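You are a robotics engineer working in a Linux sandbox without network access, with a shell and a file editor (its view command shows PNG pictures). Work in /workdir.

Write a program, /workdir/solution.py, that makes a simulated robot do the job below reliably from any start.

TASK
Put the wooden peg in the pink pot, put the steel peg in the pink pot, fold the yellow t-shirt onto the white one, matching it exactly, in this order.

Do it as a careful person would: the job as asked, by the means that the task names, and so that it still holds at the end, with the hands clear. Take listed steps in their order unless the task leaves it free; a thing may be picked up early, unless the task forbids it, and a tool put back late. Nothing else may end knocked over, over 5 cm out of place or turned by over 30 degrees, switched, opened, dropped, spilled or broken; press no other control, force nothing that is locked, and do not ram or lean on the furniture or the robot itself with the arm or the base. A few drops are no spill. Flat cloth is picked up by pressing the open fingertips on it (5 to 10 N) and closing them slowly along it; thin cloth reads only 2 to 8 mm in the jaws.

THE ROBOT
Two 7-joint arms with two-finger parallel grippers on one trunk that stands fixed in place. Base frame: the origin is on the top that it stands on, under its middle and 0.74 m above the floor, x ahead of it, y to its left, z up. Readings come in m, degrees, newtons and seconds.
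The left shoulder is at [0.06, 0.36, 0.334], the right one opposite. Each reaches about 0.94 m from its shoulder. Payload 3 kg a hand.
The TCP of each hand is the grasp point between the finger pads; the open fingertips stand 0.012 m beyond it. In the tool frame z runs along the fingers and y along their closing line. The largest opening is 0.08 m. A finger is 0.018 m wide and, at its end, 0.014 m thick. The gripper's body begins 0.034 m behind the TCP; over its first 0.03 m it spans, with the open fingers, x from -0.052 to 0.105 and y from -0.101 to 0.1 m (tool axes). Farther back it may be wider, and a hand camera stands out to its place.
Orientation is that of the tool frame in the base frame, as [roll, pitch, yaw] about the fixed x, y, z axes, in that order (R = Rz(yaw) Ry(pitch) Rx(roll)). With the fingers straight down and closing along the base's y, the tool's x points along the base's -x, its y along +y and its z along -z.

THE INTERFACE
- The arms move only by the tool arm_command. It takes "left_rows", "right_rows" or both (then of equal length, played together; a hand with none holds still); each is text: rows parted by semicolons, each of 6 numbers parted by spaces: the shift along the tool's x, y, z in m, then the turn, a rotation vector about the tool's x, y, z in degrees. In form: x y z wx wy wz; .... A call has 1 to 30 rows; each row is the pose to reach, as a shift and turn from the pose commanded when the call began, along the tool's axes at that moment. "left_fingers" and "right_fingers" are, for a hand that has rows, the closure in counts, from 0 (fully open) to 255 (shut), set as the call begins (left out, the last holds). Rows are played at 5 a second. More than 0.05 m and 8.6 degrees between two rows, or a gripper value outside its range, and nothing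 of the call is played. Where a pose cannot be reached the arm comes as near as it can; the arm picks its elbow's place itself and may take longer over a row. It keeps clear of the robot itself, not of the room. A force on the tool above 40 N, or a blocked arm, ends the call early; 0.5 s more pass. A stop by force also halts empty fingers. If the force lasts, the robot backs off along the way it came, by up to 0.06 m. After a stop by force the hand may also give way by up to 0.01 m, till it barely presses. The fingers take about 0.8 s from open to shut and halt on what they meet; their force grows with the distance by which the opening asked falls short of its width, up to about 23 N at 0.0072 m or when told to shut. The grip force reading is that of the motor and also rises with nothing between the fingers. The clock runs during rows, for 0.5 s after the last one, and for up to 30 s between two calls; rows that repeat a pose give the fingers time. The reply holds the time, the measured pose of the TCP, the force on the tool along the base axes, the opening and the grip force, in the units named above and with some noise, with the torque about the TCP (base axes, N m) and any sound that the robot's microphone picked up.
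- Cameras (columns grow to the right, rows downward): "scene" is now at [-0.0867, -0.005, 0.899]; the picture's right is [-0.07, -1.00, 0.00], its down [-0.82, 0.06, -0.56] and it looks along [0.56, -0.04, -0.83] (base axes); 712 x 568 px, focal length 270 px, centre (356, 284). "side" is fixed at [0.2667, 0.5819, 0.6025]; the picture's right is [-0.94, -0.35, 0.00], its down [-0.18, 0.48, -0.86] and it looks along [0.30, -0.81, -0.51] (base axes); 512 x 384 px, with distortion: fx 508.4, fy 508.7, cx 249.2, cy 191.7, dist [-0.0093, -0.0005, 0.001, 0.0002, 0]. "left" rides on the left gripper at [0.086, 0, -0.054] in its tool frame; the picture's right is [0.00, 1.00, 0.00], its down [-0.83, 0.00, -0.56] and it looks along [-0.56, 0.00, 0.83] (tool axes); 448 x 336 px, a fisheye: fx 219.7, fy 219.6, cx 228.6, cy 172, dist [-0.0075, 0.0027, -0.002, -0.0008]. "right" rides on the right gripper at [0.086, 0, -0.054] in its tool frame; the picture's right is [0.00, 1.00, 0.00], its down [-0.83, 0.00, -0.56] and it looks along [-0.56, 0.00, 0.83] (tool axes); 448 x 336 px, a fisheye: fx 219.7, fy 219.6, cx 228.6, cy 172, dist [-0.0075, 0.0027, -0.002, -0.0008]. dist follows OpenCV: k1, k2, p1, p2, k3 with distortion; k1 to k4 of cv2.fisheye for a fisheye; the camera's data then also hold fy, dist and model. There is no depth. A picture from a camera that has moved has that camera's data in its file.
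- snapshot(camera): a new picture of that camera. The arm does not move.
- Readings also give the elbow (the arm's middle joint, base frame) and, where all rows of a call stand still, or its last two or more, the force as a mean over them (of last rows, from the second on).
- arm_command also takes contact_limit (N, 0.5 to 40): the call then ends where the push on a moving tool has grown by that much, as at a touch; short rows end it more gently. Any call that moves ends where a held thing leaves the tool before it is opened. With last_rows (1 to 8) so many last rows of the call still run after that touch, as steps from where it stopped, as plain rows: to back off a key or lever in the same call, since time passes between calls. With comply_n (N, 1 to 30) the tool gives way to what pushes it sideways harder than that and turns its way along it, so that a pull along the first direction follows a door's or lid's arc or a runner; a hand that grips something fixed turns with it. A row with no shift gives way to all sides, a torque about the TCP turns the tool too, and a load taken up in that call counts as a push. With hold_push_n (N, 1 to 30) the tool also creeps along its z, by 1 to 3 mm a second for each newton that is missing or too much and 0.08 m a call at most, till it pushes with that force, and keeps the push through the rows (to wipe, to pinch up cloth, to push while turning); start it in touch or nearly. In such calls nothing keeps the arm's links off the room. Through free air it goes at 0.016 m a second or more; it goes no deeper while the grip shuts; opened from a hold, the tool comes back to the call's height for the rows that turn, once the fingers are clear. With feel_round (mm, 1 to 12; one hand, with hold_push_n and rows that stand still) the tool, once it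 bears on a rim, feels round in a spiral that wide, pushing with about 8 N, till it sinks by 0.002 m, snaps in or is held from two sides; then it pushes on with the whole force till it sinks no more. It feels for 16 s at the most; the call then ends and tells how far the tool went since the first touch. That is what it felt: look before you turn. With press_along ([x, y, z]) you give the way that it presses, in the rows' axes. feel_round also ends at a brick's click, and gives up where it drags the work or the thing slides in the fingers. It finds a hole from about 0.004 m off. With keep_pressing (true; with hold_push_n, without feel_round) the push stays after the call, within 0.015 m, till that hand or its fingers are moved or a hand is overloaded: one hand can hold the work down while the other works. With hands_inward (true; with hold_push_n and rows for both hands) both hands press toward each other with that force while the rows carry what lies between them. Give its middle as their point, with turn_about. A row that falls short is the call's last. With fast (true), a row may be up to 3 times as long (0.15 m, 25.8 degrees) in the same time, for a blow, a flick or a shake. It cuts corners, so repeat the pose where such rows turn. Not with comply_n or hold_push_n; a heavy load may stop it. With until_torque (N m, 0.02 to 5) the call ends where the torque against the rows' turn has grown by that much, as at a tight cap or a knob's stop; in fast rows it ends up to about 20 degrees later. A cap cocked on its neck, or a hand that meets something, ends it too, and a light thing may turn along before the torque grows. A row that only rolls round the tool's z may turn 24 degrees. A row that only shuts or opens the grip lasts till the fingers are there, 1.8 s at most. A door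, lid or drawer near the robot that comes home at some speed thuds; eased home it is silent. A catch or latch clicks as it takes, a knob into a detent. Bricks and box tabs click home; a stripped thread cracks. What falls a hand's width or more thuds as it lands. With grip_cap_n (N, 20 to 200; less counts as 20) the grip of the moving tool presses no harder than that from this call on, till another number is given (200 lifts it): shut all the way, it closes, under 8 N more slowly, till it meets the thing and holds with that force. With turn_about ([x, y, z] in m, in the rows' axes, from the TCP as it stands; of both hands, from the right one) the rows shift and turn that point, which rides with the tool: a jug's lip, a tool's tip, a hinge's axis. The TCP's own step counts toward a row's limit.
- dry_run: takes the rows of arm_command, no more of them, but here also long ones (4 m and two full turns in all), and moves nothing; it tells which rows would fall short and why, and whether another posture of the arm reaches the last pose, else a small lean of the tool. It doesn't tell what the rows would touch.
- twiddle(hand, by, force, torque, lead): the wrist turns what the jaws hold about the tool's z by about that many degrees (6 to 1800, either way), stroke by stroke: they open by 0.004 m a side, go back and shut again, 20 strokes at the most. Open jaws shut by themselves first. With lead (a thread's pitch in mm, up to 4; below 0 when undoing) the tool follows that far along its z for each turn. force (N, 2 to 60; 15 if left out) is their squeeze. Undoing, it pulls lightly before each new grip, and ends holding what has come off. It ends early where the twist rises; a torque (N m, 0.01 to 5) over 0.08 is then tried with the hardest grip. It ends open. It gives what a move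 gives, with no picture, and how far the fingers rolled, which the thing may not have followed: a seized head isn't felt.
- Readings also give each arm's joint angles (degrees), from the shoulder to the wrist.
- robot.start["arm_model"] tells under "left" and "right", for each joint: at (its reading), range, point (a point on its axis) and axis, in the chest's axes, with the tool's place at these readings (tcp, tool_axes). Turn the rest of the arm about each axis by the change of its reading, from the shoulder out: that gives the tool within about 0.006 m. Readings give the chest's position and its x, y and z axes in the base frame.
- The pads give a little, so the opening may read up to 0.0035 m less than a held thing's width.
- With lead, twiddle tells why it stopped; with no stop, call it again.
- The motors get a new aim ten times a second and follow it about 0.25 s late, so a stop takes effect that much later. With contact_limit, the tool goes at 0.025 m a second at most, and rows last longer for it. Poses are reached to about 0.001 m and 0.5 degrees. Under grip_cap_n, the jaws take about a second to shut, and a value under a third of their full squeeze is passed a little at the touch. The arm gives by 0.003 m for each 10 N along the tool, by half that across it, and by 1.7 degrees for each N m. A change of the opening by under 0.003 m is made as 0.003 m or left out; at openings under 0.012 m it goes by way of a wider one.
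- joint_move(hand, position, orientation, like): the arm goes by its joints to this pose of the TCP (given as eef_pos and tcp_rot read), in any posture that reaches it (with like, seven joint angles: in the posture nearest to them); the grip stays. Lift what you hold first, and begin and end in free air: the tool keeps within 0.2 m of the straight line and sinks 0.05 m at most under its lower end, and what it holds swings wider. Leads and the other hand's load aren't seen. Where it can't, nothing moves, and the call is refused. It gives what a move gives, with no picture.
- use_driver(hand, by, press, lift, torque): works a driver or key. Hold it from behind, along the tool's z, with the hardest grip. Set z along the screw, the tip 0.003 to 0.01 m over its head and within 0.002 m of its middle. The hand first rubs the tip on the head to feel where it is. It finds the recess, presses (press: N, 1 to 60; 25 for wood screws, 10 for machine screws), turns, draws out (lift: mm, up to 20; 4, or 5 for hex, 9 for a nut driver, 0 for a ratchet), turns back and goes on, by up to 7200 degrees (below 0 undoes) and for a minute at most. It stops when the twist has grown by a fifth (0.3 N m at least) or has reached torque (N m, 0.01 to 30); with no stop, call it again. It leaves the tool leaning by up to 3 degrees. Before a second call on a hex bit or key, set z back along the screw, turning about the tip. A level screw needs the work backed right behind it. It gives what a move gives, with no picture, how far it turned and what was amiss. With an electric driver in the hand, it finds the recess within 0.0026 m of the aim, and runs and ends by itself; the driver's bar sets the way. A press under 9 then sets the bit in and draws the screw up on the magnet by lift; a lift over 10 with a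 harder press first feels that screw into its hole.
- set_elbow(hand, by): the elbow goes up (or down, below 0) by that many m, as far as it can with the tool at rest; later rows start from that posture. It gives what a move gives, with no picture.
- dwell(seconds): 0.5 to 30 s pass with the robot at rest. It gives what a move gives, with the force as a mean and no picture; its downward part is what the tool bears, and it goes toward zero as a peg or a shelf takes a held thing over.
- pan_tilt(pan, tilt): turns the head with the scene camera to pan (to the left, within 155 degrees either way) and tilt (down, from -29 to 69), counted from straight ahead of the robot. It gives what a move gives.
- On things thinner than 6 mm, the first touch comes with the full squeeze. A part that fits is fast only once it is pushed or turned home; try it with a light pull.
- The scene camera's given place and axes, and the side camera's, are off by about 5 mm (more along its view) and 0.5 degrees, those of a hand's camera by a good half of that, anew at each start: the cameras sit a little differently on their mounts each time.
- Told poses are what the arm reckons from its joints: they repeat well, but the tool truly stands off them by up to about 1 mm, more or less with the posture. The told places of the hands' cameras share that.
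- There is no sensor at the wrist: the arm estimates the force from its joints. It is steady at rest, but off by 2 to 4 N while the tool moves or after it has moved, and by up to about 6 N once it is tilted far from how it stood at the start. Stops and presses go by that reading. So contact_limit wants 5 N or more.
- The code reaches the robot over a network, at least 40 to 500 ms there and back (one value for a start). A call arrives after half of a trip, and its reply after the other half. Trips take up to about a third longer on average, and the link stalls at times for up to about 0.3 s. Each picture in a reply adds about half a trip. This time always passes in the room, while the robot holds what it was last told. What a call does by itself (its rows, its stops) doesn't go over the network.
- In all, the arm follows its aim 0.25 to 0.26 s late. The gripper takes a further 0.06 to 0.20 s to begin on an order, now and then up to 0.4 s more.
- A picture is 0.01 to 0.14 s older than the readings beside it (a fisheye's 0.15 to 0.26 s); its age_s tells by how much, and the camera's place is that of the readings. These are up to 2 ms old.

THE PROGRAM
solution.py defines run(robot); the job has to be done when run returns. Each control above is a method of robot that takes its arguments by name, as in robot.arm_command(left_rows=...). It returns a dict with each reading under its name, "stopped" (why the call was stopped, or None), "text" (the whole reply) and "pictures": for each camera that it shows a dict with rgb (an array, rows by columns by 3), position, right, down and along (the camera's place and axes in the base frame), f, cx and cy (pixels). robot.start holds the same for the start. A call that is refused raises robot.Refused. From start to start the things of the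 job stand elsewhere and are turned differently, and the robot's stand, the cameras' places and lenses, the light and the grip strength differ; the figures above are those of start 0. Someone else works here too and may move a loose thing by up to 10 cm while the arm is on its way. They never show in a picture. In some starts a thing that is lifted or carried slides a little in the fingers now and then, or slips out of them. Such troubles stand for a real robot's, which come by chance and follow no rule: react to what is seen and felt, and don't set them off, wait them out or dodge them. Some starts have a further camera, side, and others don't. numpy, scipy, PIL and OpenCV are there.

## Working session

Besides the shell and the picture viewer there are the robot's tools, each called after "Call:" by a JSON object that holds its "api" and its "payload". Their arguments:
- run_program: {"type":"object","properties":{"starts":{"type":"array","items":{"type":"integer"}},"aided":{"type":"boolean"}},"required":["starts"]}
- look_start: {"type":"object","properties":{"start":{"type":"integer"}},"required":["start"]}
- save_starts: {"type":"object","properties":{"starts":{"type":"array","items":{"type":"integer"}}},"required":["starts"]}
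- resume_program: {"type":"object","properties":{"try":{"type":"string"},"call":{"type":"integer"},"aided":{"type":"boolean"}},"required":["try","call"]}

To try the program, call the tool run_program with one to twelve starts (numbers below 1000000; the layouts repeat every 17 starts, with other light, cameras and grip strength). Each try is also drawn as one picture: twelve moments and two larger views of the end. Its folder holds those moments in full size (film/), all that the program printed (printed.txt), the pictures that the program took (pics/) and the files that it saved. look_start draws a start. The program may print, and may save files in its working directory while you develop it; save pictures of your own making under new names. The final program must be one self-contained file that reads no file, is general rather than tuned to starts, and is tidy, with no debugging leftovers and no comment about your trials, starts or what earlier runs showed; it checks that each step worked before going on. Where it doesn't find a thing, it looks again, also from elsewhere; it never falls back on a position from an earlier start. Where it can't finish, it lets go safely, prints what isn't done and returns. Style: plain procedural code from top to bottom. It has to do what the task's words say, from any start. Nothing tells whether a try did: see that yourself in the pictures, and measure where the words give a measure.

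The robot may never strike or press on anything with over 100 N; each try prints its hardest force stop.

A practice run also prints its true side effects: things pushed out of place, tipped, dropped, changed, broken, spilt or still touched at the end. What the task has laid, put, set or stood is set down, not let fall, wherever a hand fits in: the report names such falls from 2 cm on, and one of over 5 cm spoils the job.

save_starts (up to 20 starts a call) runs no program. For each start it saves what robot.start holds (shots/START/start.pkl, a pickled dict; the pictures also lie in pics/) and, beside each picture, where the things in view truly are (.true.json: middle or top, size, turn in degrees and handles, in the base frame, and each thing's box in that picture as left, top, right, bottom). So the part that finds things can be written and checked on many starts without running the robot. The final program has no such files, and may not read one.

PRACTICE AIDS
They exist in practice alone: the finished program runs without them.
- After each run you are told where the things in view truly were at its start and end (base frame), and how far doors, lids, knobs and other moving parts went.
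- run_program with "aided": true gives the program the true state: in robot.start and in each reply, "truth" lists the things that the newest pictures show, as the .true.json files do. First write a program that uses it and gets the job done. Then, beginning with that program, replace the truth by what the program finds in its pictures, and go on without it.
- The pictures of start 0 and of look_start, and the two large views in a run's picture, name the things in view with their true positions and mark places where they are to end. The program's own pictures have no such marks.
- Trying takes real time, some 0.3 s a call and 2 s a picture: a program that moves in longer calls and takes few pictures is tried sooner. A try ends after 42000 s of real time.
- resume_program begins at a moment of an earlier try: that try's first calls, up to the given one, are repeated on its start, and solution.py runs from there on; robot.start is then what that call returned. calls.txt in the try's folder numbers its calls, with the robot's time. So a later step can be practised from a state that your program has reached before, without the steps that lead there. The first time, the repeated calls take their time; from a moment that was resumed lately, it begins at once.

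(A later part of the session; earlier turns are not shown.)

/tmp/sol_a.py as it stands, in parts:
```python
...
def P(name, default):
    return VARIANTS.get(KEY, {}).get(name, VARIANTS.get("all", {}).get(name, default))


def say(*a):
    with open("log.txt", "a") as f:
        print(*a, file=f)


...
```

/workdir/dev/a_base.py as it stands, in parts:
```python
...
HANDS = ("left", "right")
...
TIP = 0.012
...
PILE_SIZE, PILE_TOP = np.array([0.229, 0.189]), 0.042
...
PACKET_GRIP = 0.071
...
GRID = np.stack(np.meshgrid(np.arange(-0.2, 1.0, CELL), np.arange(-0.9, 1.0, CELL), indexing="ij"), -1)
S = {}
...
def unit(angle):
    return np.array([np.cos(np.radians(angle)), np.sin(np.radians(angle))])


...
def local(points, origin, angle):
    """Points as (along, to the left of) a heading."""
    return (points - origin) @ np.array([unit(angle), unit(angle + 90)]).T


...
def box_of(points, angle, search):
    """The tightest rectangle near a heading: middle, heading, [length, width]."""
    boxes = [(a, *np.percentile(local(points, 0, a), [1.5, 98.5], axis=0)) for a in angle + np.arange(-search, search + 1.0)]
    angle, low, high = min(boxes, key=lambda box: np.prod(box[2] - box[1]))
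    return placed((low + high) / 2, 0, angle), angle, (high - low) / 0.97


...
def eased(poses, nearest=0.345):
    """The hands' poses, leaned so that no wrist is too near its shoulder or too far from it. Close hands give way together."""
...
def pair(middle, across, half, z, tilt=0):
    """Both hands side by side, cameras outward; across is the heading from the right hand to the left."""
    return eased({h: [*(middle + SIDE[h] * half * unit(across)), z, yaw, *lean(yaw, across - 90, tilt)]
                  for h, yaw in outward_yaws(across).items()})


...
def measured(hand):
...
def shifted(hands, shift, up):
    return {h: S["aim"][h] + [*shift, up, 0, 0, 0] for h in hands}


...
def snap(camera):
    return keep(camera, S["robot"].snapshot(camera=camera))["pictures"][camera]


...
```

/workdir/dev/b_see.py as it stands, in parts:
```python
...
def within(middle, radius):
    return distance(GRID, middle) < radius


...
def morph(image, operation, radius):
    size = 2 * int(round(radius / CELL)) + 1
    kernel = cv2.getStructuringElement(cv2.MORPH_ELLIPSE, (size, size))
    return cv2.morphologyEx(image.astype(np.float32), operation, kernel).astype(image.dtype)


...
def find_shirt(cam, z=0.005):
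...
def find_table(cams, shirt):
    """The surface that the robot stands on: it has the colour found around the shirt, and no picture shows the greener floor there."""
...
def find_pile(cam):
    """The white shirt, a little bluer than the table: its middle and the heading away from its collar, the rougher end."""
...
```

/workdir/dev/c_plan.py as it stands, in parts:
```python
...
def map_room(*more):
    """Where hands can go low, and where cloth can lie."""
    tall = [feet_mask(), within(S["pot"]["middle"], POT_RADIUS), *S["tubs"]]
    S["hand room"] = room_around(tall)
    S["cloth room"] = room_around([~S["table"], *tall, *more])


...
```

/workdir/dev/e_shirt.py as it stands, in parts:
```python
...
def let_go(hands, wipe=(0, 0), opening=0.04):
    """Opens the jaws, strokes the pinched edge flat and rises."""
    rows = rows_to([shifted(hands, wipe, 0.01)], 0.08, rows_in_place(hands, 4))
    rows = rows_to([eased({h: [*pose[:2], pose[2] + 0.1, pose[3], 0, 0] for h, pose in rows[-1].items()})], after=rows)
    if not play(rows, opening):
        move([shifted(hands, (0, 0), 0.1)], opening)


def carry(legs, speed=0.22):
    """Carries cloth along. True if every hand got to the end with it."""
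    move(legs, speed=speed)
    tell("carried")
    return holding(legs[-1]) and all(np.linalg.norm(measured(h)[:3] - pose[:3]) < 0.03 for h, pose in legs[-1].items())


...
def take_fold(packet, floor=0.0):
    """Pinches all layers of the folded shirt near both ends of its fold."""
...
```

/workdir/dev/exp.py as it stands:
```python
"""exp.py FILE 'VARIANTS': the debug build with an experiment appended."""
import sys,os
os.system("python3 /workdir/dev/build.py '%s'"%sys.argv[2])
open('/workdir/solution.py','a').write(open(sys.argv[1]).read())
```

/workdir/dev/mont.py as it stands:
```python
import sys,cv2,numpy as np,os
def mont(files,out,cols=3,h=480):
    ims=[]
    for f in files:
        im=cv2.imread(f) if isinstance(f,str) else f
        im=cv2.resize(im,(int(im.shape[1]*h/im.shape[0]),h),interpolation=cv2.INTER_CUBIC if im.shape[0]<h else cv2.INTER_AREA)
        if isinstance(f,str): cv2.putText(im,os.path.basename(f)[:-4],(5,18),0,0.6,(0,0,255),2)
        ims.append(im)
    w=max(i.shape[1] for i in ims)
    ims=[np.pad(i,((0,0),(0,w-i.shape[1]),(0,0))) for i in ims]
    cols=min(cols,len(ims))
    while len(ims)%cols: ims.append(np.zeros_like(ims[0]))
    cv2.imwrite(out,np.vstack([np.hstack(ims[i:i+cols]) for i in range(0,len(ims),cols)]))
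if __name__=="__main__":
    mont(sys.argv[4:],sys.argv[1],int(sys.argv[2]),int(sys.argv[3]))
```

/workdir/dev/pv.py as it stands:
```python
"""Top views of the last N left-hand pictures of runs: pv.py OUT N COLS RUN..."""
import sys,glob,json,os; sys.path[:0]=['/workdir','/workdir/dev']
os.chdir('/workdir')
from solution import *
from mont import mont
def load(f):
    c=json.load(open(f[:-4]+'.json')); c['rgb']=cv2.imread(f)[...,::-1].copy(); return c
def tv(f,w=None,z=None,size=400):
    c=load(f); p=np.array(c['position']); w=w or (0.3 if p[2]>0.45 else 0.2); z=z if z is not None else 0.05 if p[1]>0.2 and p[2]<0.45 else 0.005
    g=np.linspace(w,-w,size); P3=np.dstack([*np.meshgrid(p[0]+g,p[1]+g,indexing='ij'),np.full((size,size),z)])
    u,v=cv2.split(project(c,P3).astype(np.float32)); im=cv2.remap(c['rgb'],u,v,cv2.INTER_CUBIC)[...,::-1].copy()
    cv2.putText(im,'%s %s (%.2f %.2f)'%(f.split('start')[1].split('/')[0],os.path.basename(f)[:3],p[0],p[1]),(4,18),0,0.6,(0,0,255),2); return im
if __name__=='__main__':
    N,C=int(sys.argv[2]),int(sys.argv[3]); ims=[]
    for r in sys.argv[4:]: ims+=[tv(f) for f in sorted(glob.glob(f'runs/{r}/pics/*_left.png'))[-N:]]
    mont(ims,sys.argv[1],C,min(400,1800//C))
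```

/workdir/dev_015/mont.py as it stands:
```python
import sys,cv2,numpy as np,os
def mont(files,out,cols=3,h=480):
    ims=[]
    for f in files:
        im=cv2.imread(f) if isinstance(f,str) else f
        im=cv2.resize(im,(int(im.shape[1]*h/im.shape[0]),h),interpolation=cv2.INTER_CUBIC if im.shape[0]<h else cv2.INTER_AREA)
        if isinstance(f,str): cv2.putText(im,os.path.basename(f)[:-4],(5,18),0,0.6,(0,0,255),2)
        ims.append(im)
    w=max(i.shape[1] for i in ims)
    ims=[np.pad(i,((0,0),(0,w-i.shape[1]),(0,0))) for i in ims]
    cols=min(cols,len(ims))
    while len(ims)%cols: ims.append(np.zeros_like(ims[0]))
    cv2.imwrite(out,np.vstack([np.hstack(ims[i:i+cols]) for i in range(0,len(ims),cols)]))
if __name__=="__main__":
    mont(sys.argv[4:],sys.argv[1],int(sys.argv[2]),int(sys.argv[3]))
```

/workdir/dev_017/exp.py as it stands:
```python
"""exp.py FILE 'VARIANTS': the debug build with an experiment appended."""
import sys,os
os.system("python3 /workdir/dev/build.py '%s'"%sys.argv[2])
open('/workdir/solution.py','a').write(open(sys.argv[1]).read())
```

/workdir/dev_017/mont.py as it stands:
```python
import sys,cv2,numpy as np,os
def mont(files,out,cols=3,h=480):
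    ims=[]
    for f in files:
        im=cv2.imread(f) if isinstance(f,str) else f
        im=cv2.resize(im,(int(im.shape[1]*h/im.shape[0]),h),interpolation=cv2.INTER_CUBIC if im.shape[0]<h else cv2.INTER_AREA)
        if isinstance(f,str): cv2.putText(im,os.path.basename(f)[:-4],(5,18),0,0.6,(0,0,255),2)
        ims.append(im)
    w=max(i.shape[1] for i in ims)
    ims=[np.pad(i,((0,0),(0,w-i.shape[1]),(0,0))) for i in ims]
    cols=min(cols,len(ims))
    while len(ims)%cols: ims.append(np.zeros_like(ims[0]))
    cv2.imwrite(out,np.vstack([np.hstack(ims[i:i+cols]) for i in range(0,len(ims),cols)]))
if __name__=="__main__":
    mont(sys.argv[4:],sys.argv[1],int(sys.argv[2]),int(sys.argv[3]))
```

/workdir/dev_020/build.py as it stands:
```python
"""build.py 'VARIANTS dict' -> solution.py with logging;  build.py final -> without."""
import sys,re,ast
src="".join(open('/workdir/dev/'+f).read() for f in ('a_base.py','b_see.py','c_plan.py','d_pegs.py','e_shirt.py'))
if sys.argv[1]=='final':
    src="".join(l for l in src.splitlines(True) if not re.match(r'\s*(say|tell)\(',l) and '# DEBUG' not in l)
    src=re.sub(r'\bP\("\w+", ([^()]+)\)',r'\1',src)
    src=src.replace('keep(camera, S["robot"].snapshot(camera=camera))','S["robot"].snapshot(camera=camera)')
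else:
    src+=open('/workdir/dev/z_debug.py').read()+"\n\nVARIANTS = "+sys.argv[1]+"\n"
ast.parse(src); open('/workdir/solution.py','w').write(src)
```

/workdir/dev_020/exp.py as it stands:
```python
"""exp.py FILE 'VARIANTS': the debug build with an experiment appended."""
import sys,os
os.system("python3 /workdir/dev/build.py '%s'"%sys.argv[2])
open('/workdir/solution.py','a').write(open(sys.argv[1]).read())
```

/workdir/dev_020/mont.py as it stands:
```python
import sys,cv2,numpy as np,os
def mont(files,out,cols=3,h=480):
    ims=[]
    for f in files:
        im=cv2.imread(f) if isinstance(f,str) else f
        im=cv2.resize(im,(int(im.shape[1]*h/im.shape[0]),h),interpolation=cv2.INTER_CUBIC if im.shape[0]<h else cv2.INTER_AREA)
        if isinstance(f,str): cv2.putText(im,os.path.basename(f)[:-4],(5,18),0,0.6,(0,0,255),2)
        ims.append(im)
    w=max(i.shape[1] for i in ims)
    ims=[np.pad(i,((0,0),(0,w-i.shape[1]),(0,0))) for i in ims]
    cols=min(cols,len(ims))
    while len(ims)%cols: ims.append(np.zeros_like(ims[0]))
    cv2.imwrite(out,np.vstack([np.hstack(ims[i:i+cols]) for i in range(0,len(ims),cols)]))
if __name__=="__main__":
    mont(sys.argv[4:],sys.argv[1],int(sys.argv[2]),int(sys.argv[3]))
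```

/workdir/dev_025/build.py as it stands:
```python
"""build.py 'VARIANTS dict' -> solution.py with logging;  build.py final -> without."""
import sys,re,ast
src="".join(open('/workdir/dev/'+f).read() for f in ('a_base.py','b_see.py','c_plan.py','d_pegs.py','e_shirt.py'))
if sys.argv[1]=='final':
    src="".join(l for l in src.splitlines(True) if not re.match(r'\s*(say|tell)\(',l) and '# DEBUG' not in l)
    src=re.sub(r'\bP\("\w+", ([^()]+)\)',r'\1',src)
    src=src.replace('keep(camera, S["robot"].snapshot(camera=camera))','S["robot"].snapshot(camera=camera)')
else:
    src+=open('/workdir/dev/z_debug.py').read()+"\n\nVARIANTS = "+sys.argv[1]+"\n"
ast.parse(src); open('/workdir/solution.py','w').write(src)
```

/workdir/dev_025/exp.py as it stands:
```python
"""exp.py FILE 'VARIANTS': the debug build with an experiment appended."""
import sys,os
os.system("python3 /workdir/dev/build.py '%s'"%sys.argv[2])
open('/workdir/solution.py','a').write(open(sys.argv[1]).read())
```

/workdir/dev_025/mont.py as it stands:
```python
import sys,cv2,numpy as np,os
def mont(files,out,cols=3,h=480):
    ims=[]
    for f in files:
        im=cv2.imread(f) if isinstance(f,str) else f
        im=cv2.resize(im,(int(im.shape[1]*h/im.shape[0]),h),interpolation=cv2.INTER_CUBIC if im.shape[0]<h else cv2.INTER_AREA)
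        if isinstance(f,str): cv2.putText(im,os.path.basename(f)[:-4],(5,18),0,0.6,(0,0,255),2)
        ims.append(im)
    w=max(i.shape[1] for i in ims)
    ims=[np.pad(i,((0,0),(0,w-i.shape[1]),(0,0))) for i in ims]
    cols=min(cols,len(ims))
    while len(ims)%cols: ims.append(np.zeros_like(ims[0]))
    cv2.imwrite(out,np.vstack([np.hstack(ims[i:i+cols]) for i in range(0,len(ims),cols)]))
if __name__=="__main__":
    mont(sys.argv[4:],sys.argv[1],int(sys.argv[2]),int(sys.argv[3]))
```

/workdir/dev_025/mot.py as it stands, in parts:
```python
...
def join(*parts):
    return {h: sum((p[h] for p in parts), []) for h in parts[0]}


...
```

```bash
cd /workdir; tail -42 runs/021_start219/log.txt | cut -c1-260; tail -55 runs/021_start219/joints.txt | head -32; cat dev/x2.py | head -50
```

```text
[shut] t=215.2 real=2445 | l 0.166 0.069 0.016 -45 0 0 F[1.3, 2.2, 12.6] w0.0035 | r 0.263 -0.033 0.017 135 -0 0 F[-1.6, -2.4, 6.5] w0.0035
   dry left hand would fall short: row 2, 3, 13 (row 2: the arm would meet the other arm; short by 0.005 m and 2.0 degrees; another posture of the arm reache
   dry every row is in reach
[carried] t=221.9 real=2649 | l 0.427 0.322 0.032 -45 0 -0 F[0.4, 2.0, -0.5] w0.0032 | r 0.526 0.223 0.034 135 -0 0 F[-0.5, 0.3, 1.6] w0.0035
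   unwind left [90 -25 -50 132 -33 83 -34] [4 -18 29 134 -10 73 -56]
#18see: area 0.0357 print 0.0000 None
[see] t=239.9 real=2978 | l 0.429 0.166 0.338 -90 -21 0 F[2.8, 1.1, -2.5] w0.0801 | r 0.479 -0.321 0.303 135 -0 0 F[0.8, 0.9, -0.4] w0.0794
   packet [0.426 0.221] 43 [0.204 0.176] fill 0.994 True
#19   fit {middle:[0.632 0.350] angle:-43 score:0.127} 0.473 0.996 0.050
   pile {middle:[0.632 0.350] angle:-43 score:0.127} None None
   stack [0.0039 [0.571 0.284] -43]
   place [0.310 0.030] 43 cost 0.0020
   resync left [-0.000 0.000 0.055 0.055 -0.100 0.200] None [left hand out of reach, approached as far as the arm can: row 5 (row 5: joint 4 at its end (1 is at the shoulder); short by 0.005 m and 0.0 degrees)]
   resync right [-0.0010 0.0020 0.052 0.155 -0.200 0.200] None [left hand out of reach, approached as far as the arm can: row 5 (row 5: joint 4 at its end (1 is at the shoulder); short by 0.005 m and 0.0 degrees)]
[pressed] t=253.2 real=3013 | l 0.304 0.205 0.071 -47 -0 0 F[2.0, 2.2, -1.1] w0.0522 | r 0.405 0.107 0.068 133 -0 0 F[1.0, -1.6, 0.5] w0.0525
[shut] t=255.4 real=3019 | l 0.321 0.220 0.069 -47 -0 -0 F[1.9, 0.5, -2.5] w0.0000 | r 0.421 0.121 0.067 133 -0 0 F[-0.6, -0.9, -0.1] w0.0000
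[pressed] t=262.1 real=3100 | l 0.311 0.209 0.019 -47 0 0 F[-0.6, 1.5, 8.8] w0.0581 | r 0.412 0.111 0.020 133 0 -1 F[-0.3, -3.0, 8.9] w0.0577
[shut] t=264.4 real=3227 | l 0.329 0.226 0.019 -47 0 -0 F[2.5, 0.0, 9.1] w0.0080 | r 0.430 0.128 0.021 133 0 -0 F[-2.5, -3.2, 11.6] w0.0080
[carried] t=266.7 real=3335 | l 0.271 0.090 0.025 -47 -1 -0 F[1.7, 2.1, 0.1] w0.0077 | r 0.367 -0.014 0.025 133 1 -0 F[0.3, -0.4, 3.1] w0.0077
[pushed] t=283.3 real=3456 | l 0.644 0.363 0.017 47 -15 -0 F[0.6, 2.5, -2.4] w0.0794 | r 0.479 -0.324 0.299 133 0 -0 F[-0.3, -1.3, -0.6] w0.0448
   unwind left [122 -42 -82 112 -56 95 -37] [34 0.800 -13 116 -21 72 -61]
#20   fit {middle:[0.578 0.284] angle:-41 score:0.119} 0.492 1.000 0.046
   pile {middle:[0.578 0.284] angle:-41 score:0.119} None None
#21see: area 0.0360 print 0.0000 None
[see] t=297.6 real=3494 | l 0.390 0.044 0.339 -90 -21 0 F[1.7, 1.0, -2.7] w0.0794 | r 0.479 -0.324 0.299 133 0 -0 F[0.2, -1.2, -0.7] w0.0798
   packet [0.380 0.093] 40 [0.206 0.175] fill 0.996 True
[pressed] t=304.1 real=3538 | l 0.258 0.082 0.019 -50 0 0 F[-0.1, 2.0, 8.3] w0.0525 | r 0.353 -0.023 0.020 130 0 -1 F[-0.9, -1.9, 10.7] w0.0514
[shut] t=305.8 real=3601 | l 0.275 0.096 0.020 -50 0 0 F[-0.4, -0.1, 10.6] w0.0070 | r 0.370 -0.009 0.021 130 -0 -0 F[-3.0, -1.9, 8.2] w0.0077
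[carried] t=312.5 real=3950 | l 0.510 0.438 0.285 -131 -0 -0 F[-0.3, 1.2, -0.3] w0.0066 | r 0.417 0.328 0.286 49 10 2 F[0.3, -0.1, 0.1] w0.0066
[carried] t=316.6 real=4300 | l 0.685 0.284 0.070 -131 -0 0 F[-1.2, 1.1, 1.2] w0.0066 | r 0.593 0.176 0.072 49 0 0 F[-0.9, -0.5, 2.1] w0.0070
   unwind left [121 -22 -92 113 -40 82 -47] [50 2.100 -30 115 -20 72 -62]
#22see: area 0.0376 print 0.0022 None
[see] t=331.8 real=4529 | l 0.578 0.224 0.339 -90 -21 0 F[2.7, 0.1, -1.4] w0.0798 | r 0.480 -0.323 0.299 49 -0 0 F[-0.9, -0.6, -1.1] w0.0798
   packet [0.571 0.284] 137 [0.209 0.182] fill 0.993 True
   misfit [-0.014 -0.0040 -0.0030 0.0040]
#23[pushed] t=343.2 real=4636 | l 0.559 0.272 0.018 -133 -32 -0 F[-0.8, 1.1, -2.5] w0.0798 | r 0.479 -0.324 0.299 49 -0 0 F[0.7, -0.1, -0.2] w0.0798
#24see: area 0.0377 print 0.0022 None
[see] t=348.1 real=4665 | l 0.632 0.288 0.338 -90 -21 0 F[2.6, 1.6, -1.7] w0.0798 | r 0.479 -0.324 0.299 49 -0 0 F[0.5, -0.2, -0.4] w0.0798
   packet [0.629 0.347] 132 [0.209 0.182] fill 0.993 True
   back {middle:[0.636 0.347] angle:-46} {middle:[0.632 0.350] angle:-43 score:0.127} None None
   unwind left [41 -24 -35 145 -16 57 -72] [5 -20 -0.200 145 0.100 55 -85]
[end] t=352.6 real=4677 | l 0.479 0.323 0.299 -90 0 0 F[2.5, 1.6, -1.4] w0.0798 | r 0.479 -0.324 0.299 49 -0 0 F[0.0, 0.1, -0.7] w0.0798
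177.4 | l 0.448 0.269 0.138 -135 -0 0 q -67 -21 87 154 41 33 -150 | r 0.202 0.030 0.137 45 -0 -0 q 46 -0 24 153 0 27 25
180.9 | l 0.350 0.088 0.419 -90 -21 0 q -38 -62 60 123 29 99 -84 | r 0.480 -0.321 0.304 45 -0 -0 q 18 -20 -12 144 -5 56 -36
183.4 | l 0.351 0.089 0.418 -90 -21 0 q 13 -23 32 125 -4 89 -49 | r 0.480 -0.321 0.303 45 -0 -0 q 18 -20 -12 144 -5 56 -36
186.6 | l 0.582 0.134 0.182 -135 0 -0 q 4 16 19 122 -7 43 -107 | r 0.318 -0.092 0.184 45 -0 -0 q 35 -15 12 160 5 35 -2
189.2 | l 0.582 0.133 0.015 -135 -0 -0 q 10 37 12 120 -18 25 -99 | r 0.318 -0.092 0.015 45 -0 -0 q 40 20 2 157 -16 3 13
191.0 | l 0.573 0.143 0.015 -135 -0 0 q 9 36 12 123 -19 23 -99 | r 0.308 -0.082 0.015 45 -0 0 q 42 20 2 157 -16 3 15
194.2 | l 0.484 0.233 0.024 -135 -0 0 q 2 24 11 145 -21 12 -103 | r 0.243 -0.017 0.027 45 -0 -0 q 52 19 6 155 -16 7 28
197.8 | l 0.469 0.247 0.134 -135 -0 0 q -9 2 25 152 -2 26 -118 | r 0.228 -0.003 0.136 45 -0 -0 q 47 -3 18 157 2 26 18
201.7 | l 0.351 0.089 0.419 -90 -21 0 q -3 -28 44 125 2 89 -55 | r 0.479 -0.320 0.303 45 -0 -0 q 23 -21 -17 144 -7 56 -34
203.3 | l 0.351 0.089 0.419 -90 -21 0 q 13 -23 32 125 -4 89 -48 | r 0.479 -0.320 0.303 45 -0 0 q 23 -21 -17 144 -7 56 -34
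208.0 | l 0.107 0.110 0.184 -45 -21 14 q 27 -36 58 162 28 70 7 | r 0.300 -0.093 0.188 135 0 0 q 56 -18 -9 163 -5 35 -84
210.7 | l 0.108 0.110 0.184 -45 -21 14 q 77 -22 2 163 0 64 31 | r 0.300 -0.093 0.188 135 -0 0 q 56 -18 -9 163 -5 35 -84
213.6 | l 0.155 0.059 0.016 -45 -0 0 q 73 17 -1 167 -1 -4 28 | r 0.251 -0.044 0.017 135 -0 0 q 60 19 -0 158 2 3 -78
215.2 | l 0.166 0.069 0.016 -45 0 0 q 71 17 -2 168 -2 -5 27 | r 0.263 -0.033 0.017 135 -0 0 q 59 20 -0 155 2 4 -78
221.9 | l 0.427 0.322 0.032 -45 0 -0 q 123 -29 -133 152 -71 22 11 | r 0.526 0.223 0.034 135 -0 0 q 54 59 -4 72 4 50 -85
229.5 | l 0.441 0.337 0.142 -45 0 0 q 76 -23 -80 157 -42 34 -12 | r 0.539 0.238 0.143 135 -0 -1 q 54 52 -4 68 3 59 -85
233.9 | l 0.441 0.337 0.142 -45 0 -0 q 76 -23 -80 157 -42 34 -12 | r 0.479 -0.321 0.303 135 -0 0 q 27 -21 -21 144 -9 56 -123
236.3 | l 0.429 0.166 0.339 -90 -21 -0 q 90 -25 -50 132 -33 83 -34 | r 0.479 -0.321 0.303 135 -0 0 q 27 -21 -21 144 -9 56 -122
239.9 | l 0.429 0.166 0.338 -90 -21 0 q 4 -18 29 134 -10 73 -56 | r 0.479 -0.321 0.303 135 -0 0 q 27 -21 -21 144 -9 56 -122
242.8 | l 0.630 0.281 0.339 -90 -21 0 q -5 8 20 108 -24 72 -66 | r 0.479 -0.321 0.303 135 -0 0 q 27 -21 -21 144 -9 56 -122
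248.4 | l 0.255 0.253 0.186 -47 -25 -8 q 6 -30 26 167 12 68 -27 | r 0.456 0.058 0.188 133 -0 0 q 47 16 -0 121 -0 44 -86
253.2 | l 0.304 0.205 0.071 -47 -0 0 q 112 -3 -87 174 -25 7 2 | r 0.405 0.107 0.068 133 -0 0 q 54 30 0 120 -0 30 -79
255.4 | l 0.321 0.220 0.069 -47 -0 -0 q 131 -2 -109 173 -19 7 -6 | r 0.421 0.121 0.067 133 -0 0 q 53 33 0 115 -0 32 -80
258.1 | l 0.321 0.221 0.085 -47 -0 -0 q 92 -10 -78 171 -43 15 10 | r 0.421 0.122 0.083 133 -0 0 q 53 31 0 115 -0 34 -80
262.1 | l 0.311 0.209 0.019 -47 0 0 q 158 -22 -147 160 -89 12 50 | r 0.412 0.111 0.020 133 0 -1 q 52 37 1 117 -1 25 -79
264.4 | l 0.329 0.226 0.019 -47 0 -0 q 144 -26 -138 160 -88 16 43 | r 0.430 0.128 0.021 133 0 -0 q 52 40 1 111 -1 28 -80
266.7 | l 0.271 0.090 0.025 -47 -1 -0 q 151 -43 -119 154 -86 37 63 | r 0.367 -0.014 0.025 133 1 -0 q 48 25 1 142 2 13 -86
269.9 | l 0.256 0.077 0.135 -47 -0 -0 q 125 -40 -83 161 -63 46 51 | r 0.352 -0.028 0.134 133 0 0 q 47 4 1 149 0 28 -85
272.8 | l 0.257 0.077 0.135 -47 -0 -0 q 125 -40 -83 161 -63 46 51 | r 0.479 -0.324 0.299 133 0 -0 q 28 -21 -22 144 -9 56 -121
277.5 | l 0.731 0.456 0.159 47 -15 -0 q 131 -57 -124 81 -35 76 56 | r 0.479 -0.324 0.299 133 0 -0 q 28 -21 -22 144 -9 56 -121
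279.0 | l 0.725 0.449 0.039 47 -15 -0 q 134 -66 -130 82 -41 66 57 | r 0.479 -0.324 0.299 133 0 -0 q 28 -21 -22 144 -9 56 -121
280.4 | l 0.724 0.448 0.015 47 -15 -0 q 134 -69 -131 81 -42 64 57 | r 0.479 -0.324 0.299 133 0 -0 q 28 -21 -22 144 -9 56 -121


WAYS = [dict(), dict(taut=0.005), dict(drop=1), dict(bite=0.014), dict(end=0.038), dict(taut=0.005, drop=1, bite=0.014)]


def hang_out(hem, faces_right):
    v = WAYS[(P("first", 0) + S.setdefault("cycle", 0)) % len(WAYS)]
    corners = dict(zip(HANDS, hem["corners"]))
    across = wrap(heading(corners["left"] - corners["right"]) - 90) + 90
    if not -25 < across < 205:
        corners, across = dict(zip(HANDS, hem["corners"][::-1])), wrap(across + 90) + 90
    half = min(HEM_GRIP, distance(*hem["corners"]) / 2) + v.get("taut", 0)
    origin, angle = folding_place()
    at = lambda s, z, tilt=0: pair(origin + unit(angle) * s, angle + 90, half, z, tilt)
    bite = v.get("bite", 0.02)
    if not pinch({h: corners[h] - SIDE[h] * 0.014 * unit(across) for h in HANDS}, hem["angle"], outward_yaws(across), bite + 0.015, bite):
        return None
    if not (carry([shifted(HANDS, unit(hem["angle"]) * 0.08, 0.2), at(0.27, 0.5)]) and shake(angle) and carry([at(0.42, 0.48, 10)], 0.15)):
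        return None
    if faces_right or faces_right is None and print_in_sight():
        outcome, legs = "flat", [at(0.42, 0.44, 10), at(0.24, 0.25), at(0.07, 0.07 + 0.01 * v.get("drop", 0))]
        legs += [at(-0.004, 0.045), at(0.004, 0.025)] if v.get("drop") else [at(0, v.get("end", 0.025))]
        say("WAY %d" % WAYS.index(v), "cycle %d" % S["cycle"], jaws("left"), jaws("right"), distance(*hem["corners"]))
        S["cycle"] += 1
    else:
        start, across = origin + unit(angle) * 0.3, angle + 90
        origin, angle = turning_place()
        at = lambda s, z: pair(origin + unit(angle) * s, angle - 90 + 70 * (z - 0.024), half, z)
        halfway = pair((start + origin + unit(angle) * 0.2) / 2, (across + angle - 60) / 2, half, 0.48)
        outcome, legs = "aside", [halfway, at(0.3, 0.47), at(0.3, 0.43), at(0.11, 0.24), at(0.165, 0.185), at(0.05, 0.06), at(0, 0.024)]
    if not carry(legs):
        return None
    let_go(HANDS, unit(angle) * -0.02)
    S["shirt"]["middle"] = origin + unit(angle) * 0.2
    return outcome


def kinematics(name, before, low):
    for h, row in list(zip(HANDS, before))[::-1]:
        pose = np.array(row[:6])
        S["reply"] = S["robot"].joint_move(hand=h, position=row[:3], orientation=Rotation.from_matrix(axes(pose)).as_euler("xyz", degrees=True).tolist(), like=row[6:])
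        S["aim"][h] = measured(h)
    middle, across = (np.array(low[0][:2]) + low[1][:2]) / 2, heading(np.subtract(low[0][:2], low[1][:2]))
    out = []
    for splay in (0, 3, 6):
        for half in (0.071, 0.066, 0.061, 0.056):
            at = lambda s, z: {h: np.array([*placed([s, SIDE[h] * half], middle, across - 90), z, p[3], splay, 0]) for h, p in zip(HANDS, low)}
            legs = [at(0, 0.099), at(0, 0.03), at(0.016, 0.016)] + [eased(at(0.016 + 0.37 * (1 - np.cos(np.pi * p)) / 2, 0.016 + 0.016 * p + 0.139 * np.sin(np.pi * p))) for p in np.linspace(0, 1, 14)[1:]]
            text = S["robot"].dry_run(**as_arguments(rows_to(legs, 0.245)[:30]))["text"]
            out.append("ok" if "fall short" not in text else text[0] + text.split("row ")[1][:2].strip(" ,") + ("m" if "meet" in text else "?"))
```

```bash
cd /workdir; for k in 255 256 258; do echo $k; awk '{printf "%s:%s ", $1, substr($4,1,4)}' runs/026_start$k/calls.txt | tr ' ' '\n' | tail -75 | tr '\n' ' '; echo; ls runs/026_start$k/pics | grep left.png | tail -9 | tr '\n' ' '; echo; done; python3 dev/pv.py v/m.png 9 5 026_start255
```

```text
255
85:arm_ 86:arm_ 87:join 88:snap 89:arm_ 90:join 91:join 92:arm_ 93:arm_ 94:dry_ 95:arm_ 96:arm_ 97:arm_ 98:snap 99:arm_ 100:arm_ 101:arm_ 102:arm_ 103:dry_ 104:arm_ 105:arm_ 106:arm_ 107:snap 108:arm_ 109:join 110:join 111:arm_ 112:arm_ 113:dry_ 114:arm_ 115:arm_ 116:arm_ 117:arm_ 118:join 119:snap 120:arm_ 121:join 122:snap 123:arm_ 124:join 125:arm_ 126:arm_ 127:arm_ 128:arm_ 129:arm_ 130:arm_ 131:arm_ 132:arm_ 133:arm_ 134:arm_ 135:arm_ 136:arm_ 137:snap 138:arm_ 139:snap 140:arm_ 141:arm_ 142:arm_ 143:arm_ 144:arm_ 145:arm_ 146:arm_ 147:arm_ 148:join 149:snap 150:arm_ 151:arm_ 152:arm_ 153:arm_ 154:arm_ 155:arm_ 156:arm_ 157:join 158:snap 159:arm_ 
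114_left.png 126_left.png 136_left.png 150_left.png 153_left.png 170_left.png 173_left.png 184_left.png 194_left.png 
256
93:snap 94:arm_ 95:join 96:arm_ 97:arm_ 98:dry_ 99:arm_ 100:arm_ 101:arm_ 102:arm_ 103:join 104:snap 105:arm_ 106:join 107:snap 108:arm_ 109:join 110:join 111:arm_ 112:arm_ 113:arm_ 114:arm_ 115:arm_ 116:arm_ 117:arm_ 118:arm_ 119:arm_ 120:arm_ 121:arm_ 122:arm_ 123:snap 124:arm_ 125:snap 126:arm_ 127:arm_ 128:arm_ 129:arm_ 130:arm_ 131:arm_ 132:arm_ 133:arm_ 134:join 135:snap 136:arm_ 137:join 138:join 139:arm_ 140:arm_ 141:arm_ 142:arm_ 143:arm_ 144:arm_ 145:arm_ 146:join 147:snap 148:arm_ 149:join 150:arm_ 151:arm_ 152:arm_ 153:arm_ 154:arm_ 155:arm_ 156:arm_ 157:join 158:snap 159:arm_ 160:arm_ 161:arm_ 162:arm_ 163:arm_ 164:arm_ 165:arm_ 166:snap 167:arm_ 
119_left.png 131_left.png 135_left.png 154_left.png 156_left.png 168_left.png 181_left.png 194_left.png 202_left.png 
258
91:arm_ 92:arm_ 93:arm_ 94:arm_ 95:arm_ 96:arm_ 97:arm_ 98:snap 99:arm_ 100:join 101:arm_ 102:arm_ 103:dry_ 104:arm_ 105:arm_ 106:arm_ 107:snap 108:arm_ 109:arm_ 110:arm_ 111:dry_ 112:arm_ 113:arm_ 114:arm_ 115:snap 116:arm_ 117:join 118:arm_ 119:arm_ 120:dry_ 121:arm_ 122:arm_ 123:arm_ 124:arm_ 125:join 126:snap 127:arm_ 128:join 129:snap 130:arm_ 131:join 132:arm_ 133:arm_ 134:arm_ 135:arm_ 136:arm_ 137:arm_ 138:arm_ 139:arm_ 140:arm_ 141:arm_ 142:arm_ 143:arm_ 144:snap 145:arm_ 146:snap 147:arm_ 148:arm_ 149:arm_ 150:arm_ 151:arm_ 152:arm_ 153:arm_ 154:arm_ 155:join 156:snap 157:arm_ 158:arm_ 159:arm_ 160:arm_ 161:arm_ 162:arm_ 163:arm_ 164:snap 165:arm_ 
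126_left.png 137_left.png 146_left.png 158_left.png 162_left.png 179_left.png 181_left.png 192_left.png 201_left.png 
```

View /workdir/v/m.png

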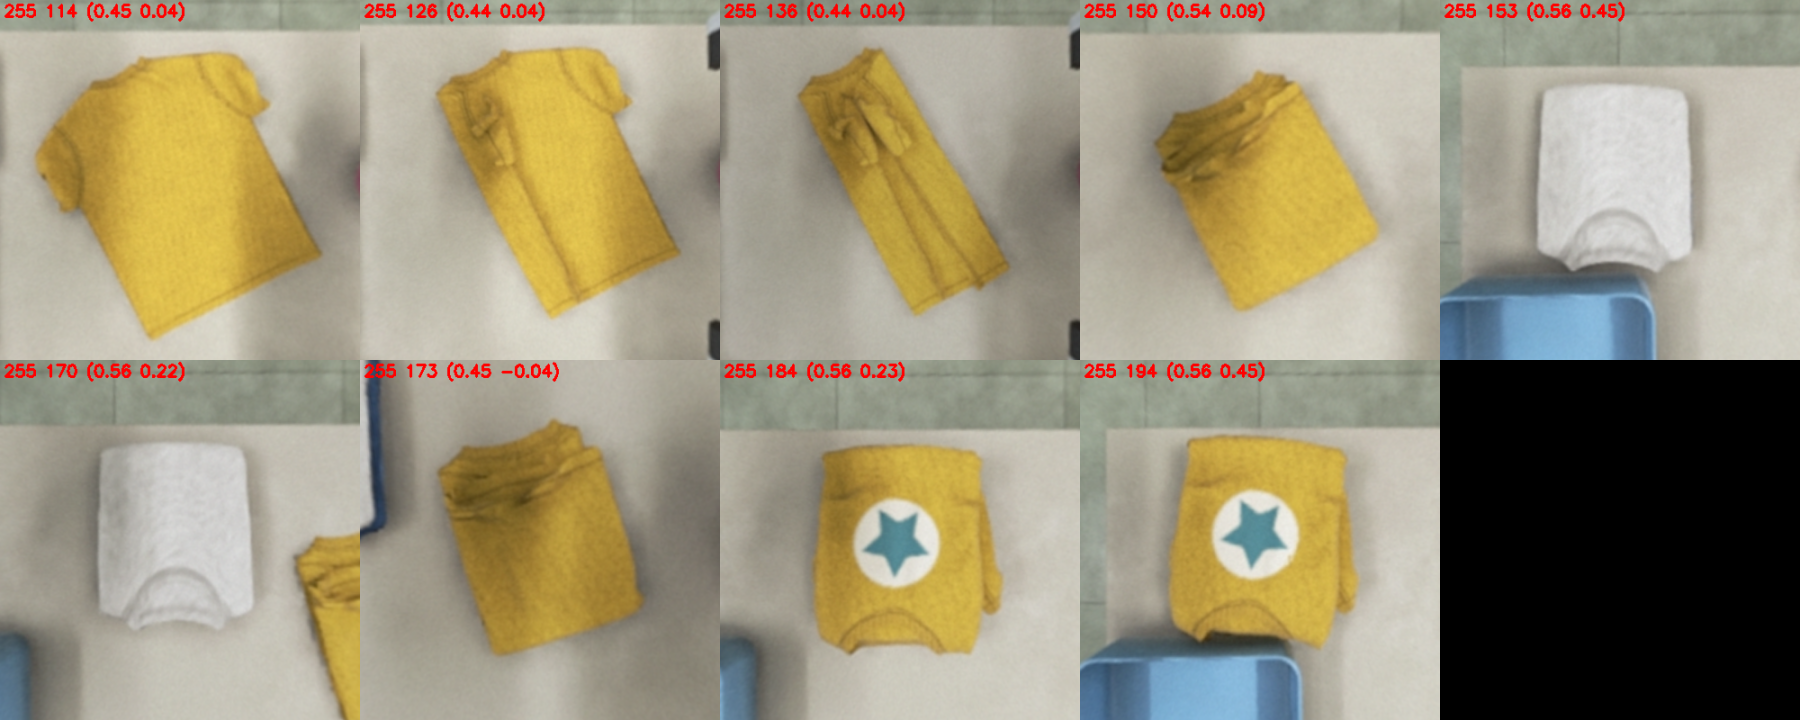

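```bash
cd /workdir; ls runs/026_start25{5,6}/pics | grep side; cat > dev/x4.py <<'EOF'


import glob, json


def old_pic(name):
    f = glob.glob("/workdir/runs/026_start%d/pics/%s*.png" % (KEY, name))[0]
    c = json.load(open(f[:-4] + ".json")); c["rgb"] = cv2.imread(f)[..., ::-1].copy()
    return c


def restore(robot):
    S.update(robot=robot, reply=robot.start, moving=[], away=None, table=np.ones(GRID.shape[:2], bool))
    S["aim"], S["free end"] = {hand: measured(hand) for hand in HANDS}, None
    S["near"] = within(np.array([0.3, 0]), 0.65)
    fs = sorted(glob.glob("/workdir/runs/026_start%d/pics/*.png" % KEY))
    cams = [old_pic(os.path.basename(f)[:-4]) for f in fs if not os.path.basename(f).startswith("000")][:2]
    seen = lambda find: next((thing for thing in map(find, cams) if thing), None)
    S["shirt"] = seen(find_shirt); S["table"] = find_table(cams, S["shirt"]); S["pile"] = seen(find_pile)
    S["near"] = morph(S["table"], cv2.MORPH_DILATE, 0.03); S["tubs"] = seen(find_tubs) or []; S["pot"] = seen(find_pot)
    map_room()


def old_packet(name, angle):
    packet = find_shirt(old_pic(name), 0.015)
    packet["middle"], packet["angle"], packet["size"] = box_of(packet["points"], angle, 25)
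    return packet


def corners(tag, origin, angle, cam=None):
    snap(cam or ("side" if "side" in S["robot"].start["pictures"] or P("side", False) else "scene"))
    t = [t for t in S["snap"].get("truth") or [] if t["name"].startswith("yellow")]
    if t:
        pts = np.array(t[0]["own_corners"] + [t[0]["neck"]])
        say(tag, " ".join("(%.3f %.3f %.3f)" % (*local(p[:2], origin, angle), p[2]) for p in pts))


def run(robot):
    restore(robot)
    pile_pic, packet_pic = {255: ("170", "173"), 256: ("154", "156")}[KEY]
    pile, packet = find_pile(old_pic(pile_pic)), old_packet(packet_pic, 22)
    say(pile, packet)
    see = lambda tag: corners(tag, pile["middle"], pile["angle"])
    corners("start", packet["middle"], packet["angle"])
    take_fold(packet)
    corners("taken", packet["middle"], packet["angle"])
    length = packet["size"][0]
    hang, touch, end = length - 0.015, P("touch", -0.132), length / 2 - 0.022
    at = lambda s, z: pair(pile["middle"] + unit(pile["angle"]) * s, pile["angle"] + 90, PACKET_GRIP, PILE_TOP + TIP + z)
    lift = [eased(shifted(HANDS, unit(packet["angle"]) * s, z)) for s, z in ((0.03, 0.1), (0.11, 0.21), (0.13, 0.27))]
    for leg in lift:
        carry([leg], 0.15); corners("lift", packet["middle"], packet["angle"])
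    carry([at(touch - 0.02, hang + 0.04)], 0.15); see("hang")
    bulge = 0.014
    for leg in [at(touch, hang), at(touch + 0.04, hang - 0.03), at((touch + end) / 2 + bulge, hang / 2 + bulge), at(end - 0.015, 0.035), at(end, 0.016)]:
        carry([leg], 0.12); see("down")
    let_go(HANDS, unit(pile["angle"]) * 0.02, 0.05)
    see("end")
EOF
python3 dev/exp.py dev/x4.py '{}'
```

```text
000_side.json
000_side.png
000_side.json
000_side.png
```

Call:
{"api": "resume_program", "payload": {"try": "026_start255", "call": 139, "aided": true}}

```text
start 255: the program ran to its end; ended at 336 s after 25 calls; force stops 2, the hardest at 49 N; side effects: ws pile was pushed out of place; picture: runs/027_start255/film.png
truly, at the start (base frame, m): wooden peg middle [0.642, -0.232, 0.008], turned 88.0 degrees; pink pot middle [0.456, -0.303, 0.025], turned -18.0 degrees; steel peg middle [0.62, -0.354, 0.008], turned 94.0 degrees; yellow t-shirt middle [0.523, 0.079, 0.032], its own corners (two of the hem, then the upper outer ends) [[0.444, 0.075, 0.001], [0.516, 0.083, 0.001], [0.572, -0.019, 0.001], [0.468, 0.156, 0.001]], the middle of its top edge [0.607, 0.057, 0.005], 20% lying open; folded white t-shirt middle [0.566, 0.453, 0.031], turned 89.0 degrees; folded blue t-shirt middle [0.558, 0.45, 0.01], turned 90.0 degrees
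truly, at the end (base frame, m): wooden peg middle [0.457, -0.303, 0.012], turned 91.0 degrees; pink pot middle [0.456, -0.303, 0.025], turned -18.0 degrees; steel peg middle [0.455, -0.303, 0.028], turned -179.0 degrees; yellow t-shirt middle [0.559, 0.228, 0.053], its own corners (two of the hem, then the upper outer ends) [[0.483, 0.123, 0.041], [0.496, 0.294, 0.048], [0.519, 0.286, 0.06], [0.511, 0.18, 0.049]], the middle of its top edge [0.441, 0.24, 0.021], 31% lying open; folded white t-shirt middle [0.566, 0.23, 0.031], turned 90.0 degrees; folded blue t-shirt middle [0.557, 0.226, 0.01], turned 90.0 degrees
```

```bash
cd /workdir; ls runs | tail -3; cat runs/027_start255/log.txt | cut -c1-200; ls runs/027_start255/pics | grep png | tr '\n' ' '
```

```text
026_start270
026_start271
027_start255
   fit {middle:[0.558 0.446] angle:-0.500 score:0.129} 5 0.946 0.056
   fit {middle:[0.562 0.228] angle:0.000 score:0.114} 2.706 1.000 0.051
{middle:[0.562 0.228] angle:0.000 score:0.114} {middle:[0.458 -0.038] area:0.038 print:0.000 angle:17 size:[0.220 0.175]}
#1start (0.092 -0.037 0.016) (0.086 0.033 0.015) (0.024 0.054 0.011) (0.004 -0.021 0.019) (0.119 -0.002 0.002)
[pressed] t=314.4 real=2960 | l 0.337 -0.002 0.020 -73 0 1 F[0.4, -1.9, 7.9] w0.0525 | r 0.379 -0.137 0.020 107 -0 -1 F[-2.5, -0.1, 9.7] w0.0519
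   change [0.0002 0.0001]
[shut] t=315.8 real=3001 | l 0.357 0.004 0.020 -73 0 0 F[-1.4, -1.7, 8.1] w0.0052 | r 0.399 -0.130 0.019 107 0 -0 F[-3.0, 0.5, 9.8] w0.0033
#2taken (0.091 -0.040 0.016) (0.084 0.032 0.015) (0.024 0.054 0.011) (0.004 -0.022 0.020) (0.117 -0.003 0.002)
[carried] t=317.2 real=3048 | l 0.386 0.014 0.117 -73 0 0 F[-0.2, -2.0, -2.0] w0.0052 | r 0.427 -0.121 0.117 107 -0 -0 F[-0.9, -0.3, -1.0] w0.0031
#3lift (0.081 -0.037 0.016) (0.076 0.033 0.013) (0.017 0.055 0.017) (-0.002 -0.020 0.026) (0.109 -0.001 0.002)
[carried] t=318.9 real=3090 | l 0.462 0.038 0.227 -73 0 0 F[-0.8, -1.2, -1.1] w0.0052 | r 0.504 -0.098 0.226 107 -0 0 F[0.4, 1.3, -0.3] w0.0031
#4lift (0.045 -0.076 0.030) (0.056 0.058 0.038) (0.044 0.062 0.077) (0.038 -0.032 0.080) (0.050 0.009 0.002)
[carried] t=320.2 real=3120 | l 0.481 0.043 0.287 -73 0 0 F[-0.4, -0.5, 0.4] w0.0052 | r 0.523 -0.092 0.286 107 -0 -0 F[-0.4, 0.9, -0.9] w0.0031
#5lift (0.068 -0.081 0.090) (0.076 0.060 0.098) (0.065 0.060 0.135) (0.063 -0.037 0.137) (0.038 0.014 0.047)
[carried] t=323.6 real=3184 | l 0.410 0.299 0.299 -90 0 -0 F[-0.2, -3.7, 0.5] w0.0050 | r 0.407 0.156 0.299 90 -0 0 F[-0.3, 1.2, 0.2] w0.0031
#6hang (-0.141 -0.090 0.101) (-0.130 0.061 0.107) (-0.140 0.061 0.144) (-0.141 -0.048 0.146) (-0.165 0.011 0.059)
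[carried] t=325.5 real=3222 | l 0.430 0.299 0.259 -90 0 -0 F[-0.7, -1.1, 0.4] w0.0050 | r 0.426 0.157 0.258 90 -0 0 F[-0.3, 0.9, -0.4] w0.0031
#7down (-0.119 -0.089 0.060) (-0.107 0.062 0.068) (-0.117 0.062 0.105) (-0.120 -0.047 0.105) (-0.143 0.013 0.018)
[carried] t=326.9 real=3253 | l 0.470 0.300 0.229 -90 0 -0 F[-1.0, -1.4, 0.6] w0.0050 | r 0.467 0.157 0.228 90 -0 0 F[-0.4, 1.2, -0.9] w0.0031
#8down (-0.104 -0.089 0.034) (-0.083 0.060 0.043) (-0.089 0.063 0.077) (-0.090 -0.047 0.076) (-0.128 0.017 0.002)
[carried] t=329.8 real=3317 | l 0.554 0.299 0.171 -90 0 -0 F[0.5, -1.6, -0.2] w0.0051 | r 0.551 0.157 0.170 90 -0 0 F[-0.6, 0.4, 0.6] w0.0031
#9down (-0.097 -0.098 0.031) (-0.075 0.062 0.047) (-0.066 0.059 0.061) (-0.069 -0.049 0.055) (-0.131 0.018 0.002)
[carried] t=331.5 real=3365 | l 0.635 0.299 0.089 -90 -0 0 F[-0.2, -0.1, 1.5] w0.0051 | r 0.632 0.158 0.089 90 2 -3 F[0.0, 1.0, -0.1] w0.0031
#10down (-0.081 -0.104 0.042) (-0.067 0.066 0.049) (-0.047 0.058 0.059) (-0.056 -0.049 0.048) (-0.121 0.011 0.015)
[carried] t=332.5 real=3400 | l 0.650 0.299 0.070 -90 0 -0 F[-1.7, -2.0, 2.8] w0.0051 | r 0.646 0.158 0.071 90 4 -5 F[-0.9, 0.9, 1.5] w0.0030
#11down (-0.079 -0.104 0.042) (-0.065 0.066 0.050) (-0.040 0.058 0.058) (-0.051 -0.048 0.048) (-0.121 0.014 0.025)
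#12end (-0.079 -0.105 0.041) (-0.066 0.066 0.048) (-0.043 0.058 0.060) (-0.051 -0.048 0.049) (-0.121 0.012 0.021)
174_left.png 175_scene.png 179_scene.png 181_scene.png 183_scene.png 185_scene.png 187_scene.png 189_scene.png 191_scene.png 193_scene.png 195_scene.png 197_scene.png 199_scene.png 
```

```bash
cd /workdir; for d in runs/02[15]_start*; do if grep -q misfit $d/log.txt; then echo "$d $(awk '/ stack /{f=1} f&&/^\[shut\]/{printf "%s ", $0; print ""} f&&/misfit/{print}' $d/log.txt | sed -E 's/.*w(0\.[0-9]+) \| r .* w(0\.[0-9]+)/\1,\2/' | tr '\n' ' ')"; fi; done; python3 - <<'EOF'
import sys,glob; sys.path[:0]=['/workdir','/workdir/dev']
import numpy as np,cv2
from mont import mont
fs=sorted(glob.glob('/workdir/runs/027_start255/pics/*_scene.png'))[1:]
mont([cv2.imread(f)[170:400,230:480] for f in fs],'/workdir/v/m.png',4,420)
EOF
```

```text
runs/021_start206 0.0065,0.0062  0.0073,0.0062     misfit [-0.009 -0.0030 -0.000 0.0040] 
runs/021_start208 0.0060,0.0065  0.0057,0.0075     misfit [-0.007 0.0040 -0.006 0.0010] 
runs/021_start209 0.0056,0.0050  0.0066,0.0059     misfit [-0.010 0.0020 -0.000 0.006] 
runs/021_start210 0.0076,0.0084  0.0073,0.0065     misfit [-0.012 -0.0030 -0.0010 0.0010] 
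runs/021_start211 0.0062,0.0054  0.0066,0.0050     misfit [-0.0040 0.006 0.0020 -0.0040] 
runs/021_start213 0.0070,0.0070  0.0064,0.0056     misfit [0.023 0.0020 0.019 0.016] 
runs/021_start214 0.0072,0.0056  0.0059,0.0066     misfit [-0.0010 0.0030 -0.007 0.0030] 
runs/021_start215 0.0065,0.0058  0.0058,0.0054     misfit [0.0020 0.006 -0.0030 0.012] 
runs/021_start216 0.0060,0.0078  0.0063,0.0054     misfit [0.005 0.0010 -0.0020 0.006] 
runs/021_start218 0.0047,0.0066  0.0059,0.0066     misfit [-0.0010 0.017 0.0040 0.000] 0.0062,0.0066     misfit [0.0010 0.015 0.005 0.006] 
runs/021_start219 0.0000,0.0000  0.0080,0.0080  0.0070,0.0077     misfit [-0.014 -0.0040 -0.0030 0.0040] 
runs/021_start220 0.0066,0.0059  0.0077,0.0068     misfit [-0.0020 -0.000 0.0030 0.010] 
runs/025_start241 0.0059,0.0059  0.0056,0.0056     misfit [-0.010 0.0040 -0.000 -0.006] 
runs/025_start243 0.0064,0.0068  0.0064,0.0064     misfit [-0.009 -0.005 -0.0010 0.0040] 
runs/025_start247 0.0075,0.0065  0.0065,0.0060     misfit [-0.0040 0.0040 0.009 0.0020] 
runs/025_start249 0.0049,0.0049  0.0046,0.0038     misfit [-0.011 -0.005 0.0030 0.008] 
runs/025_start252 0.0066,0.0066  0.0073,0.0066     misfit [0.0020 0.006 -0.012 0.0020] 
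```

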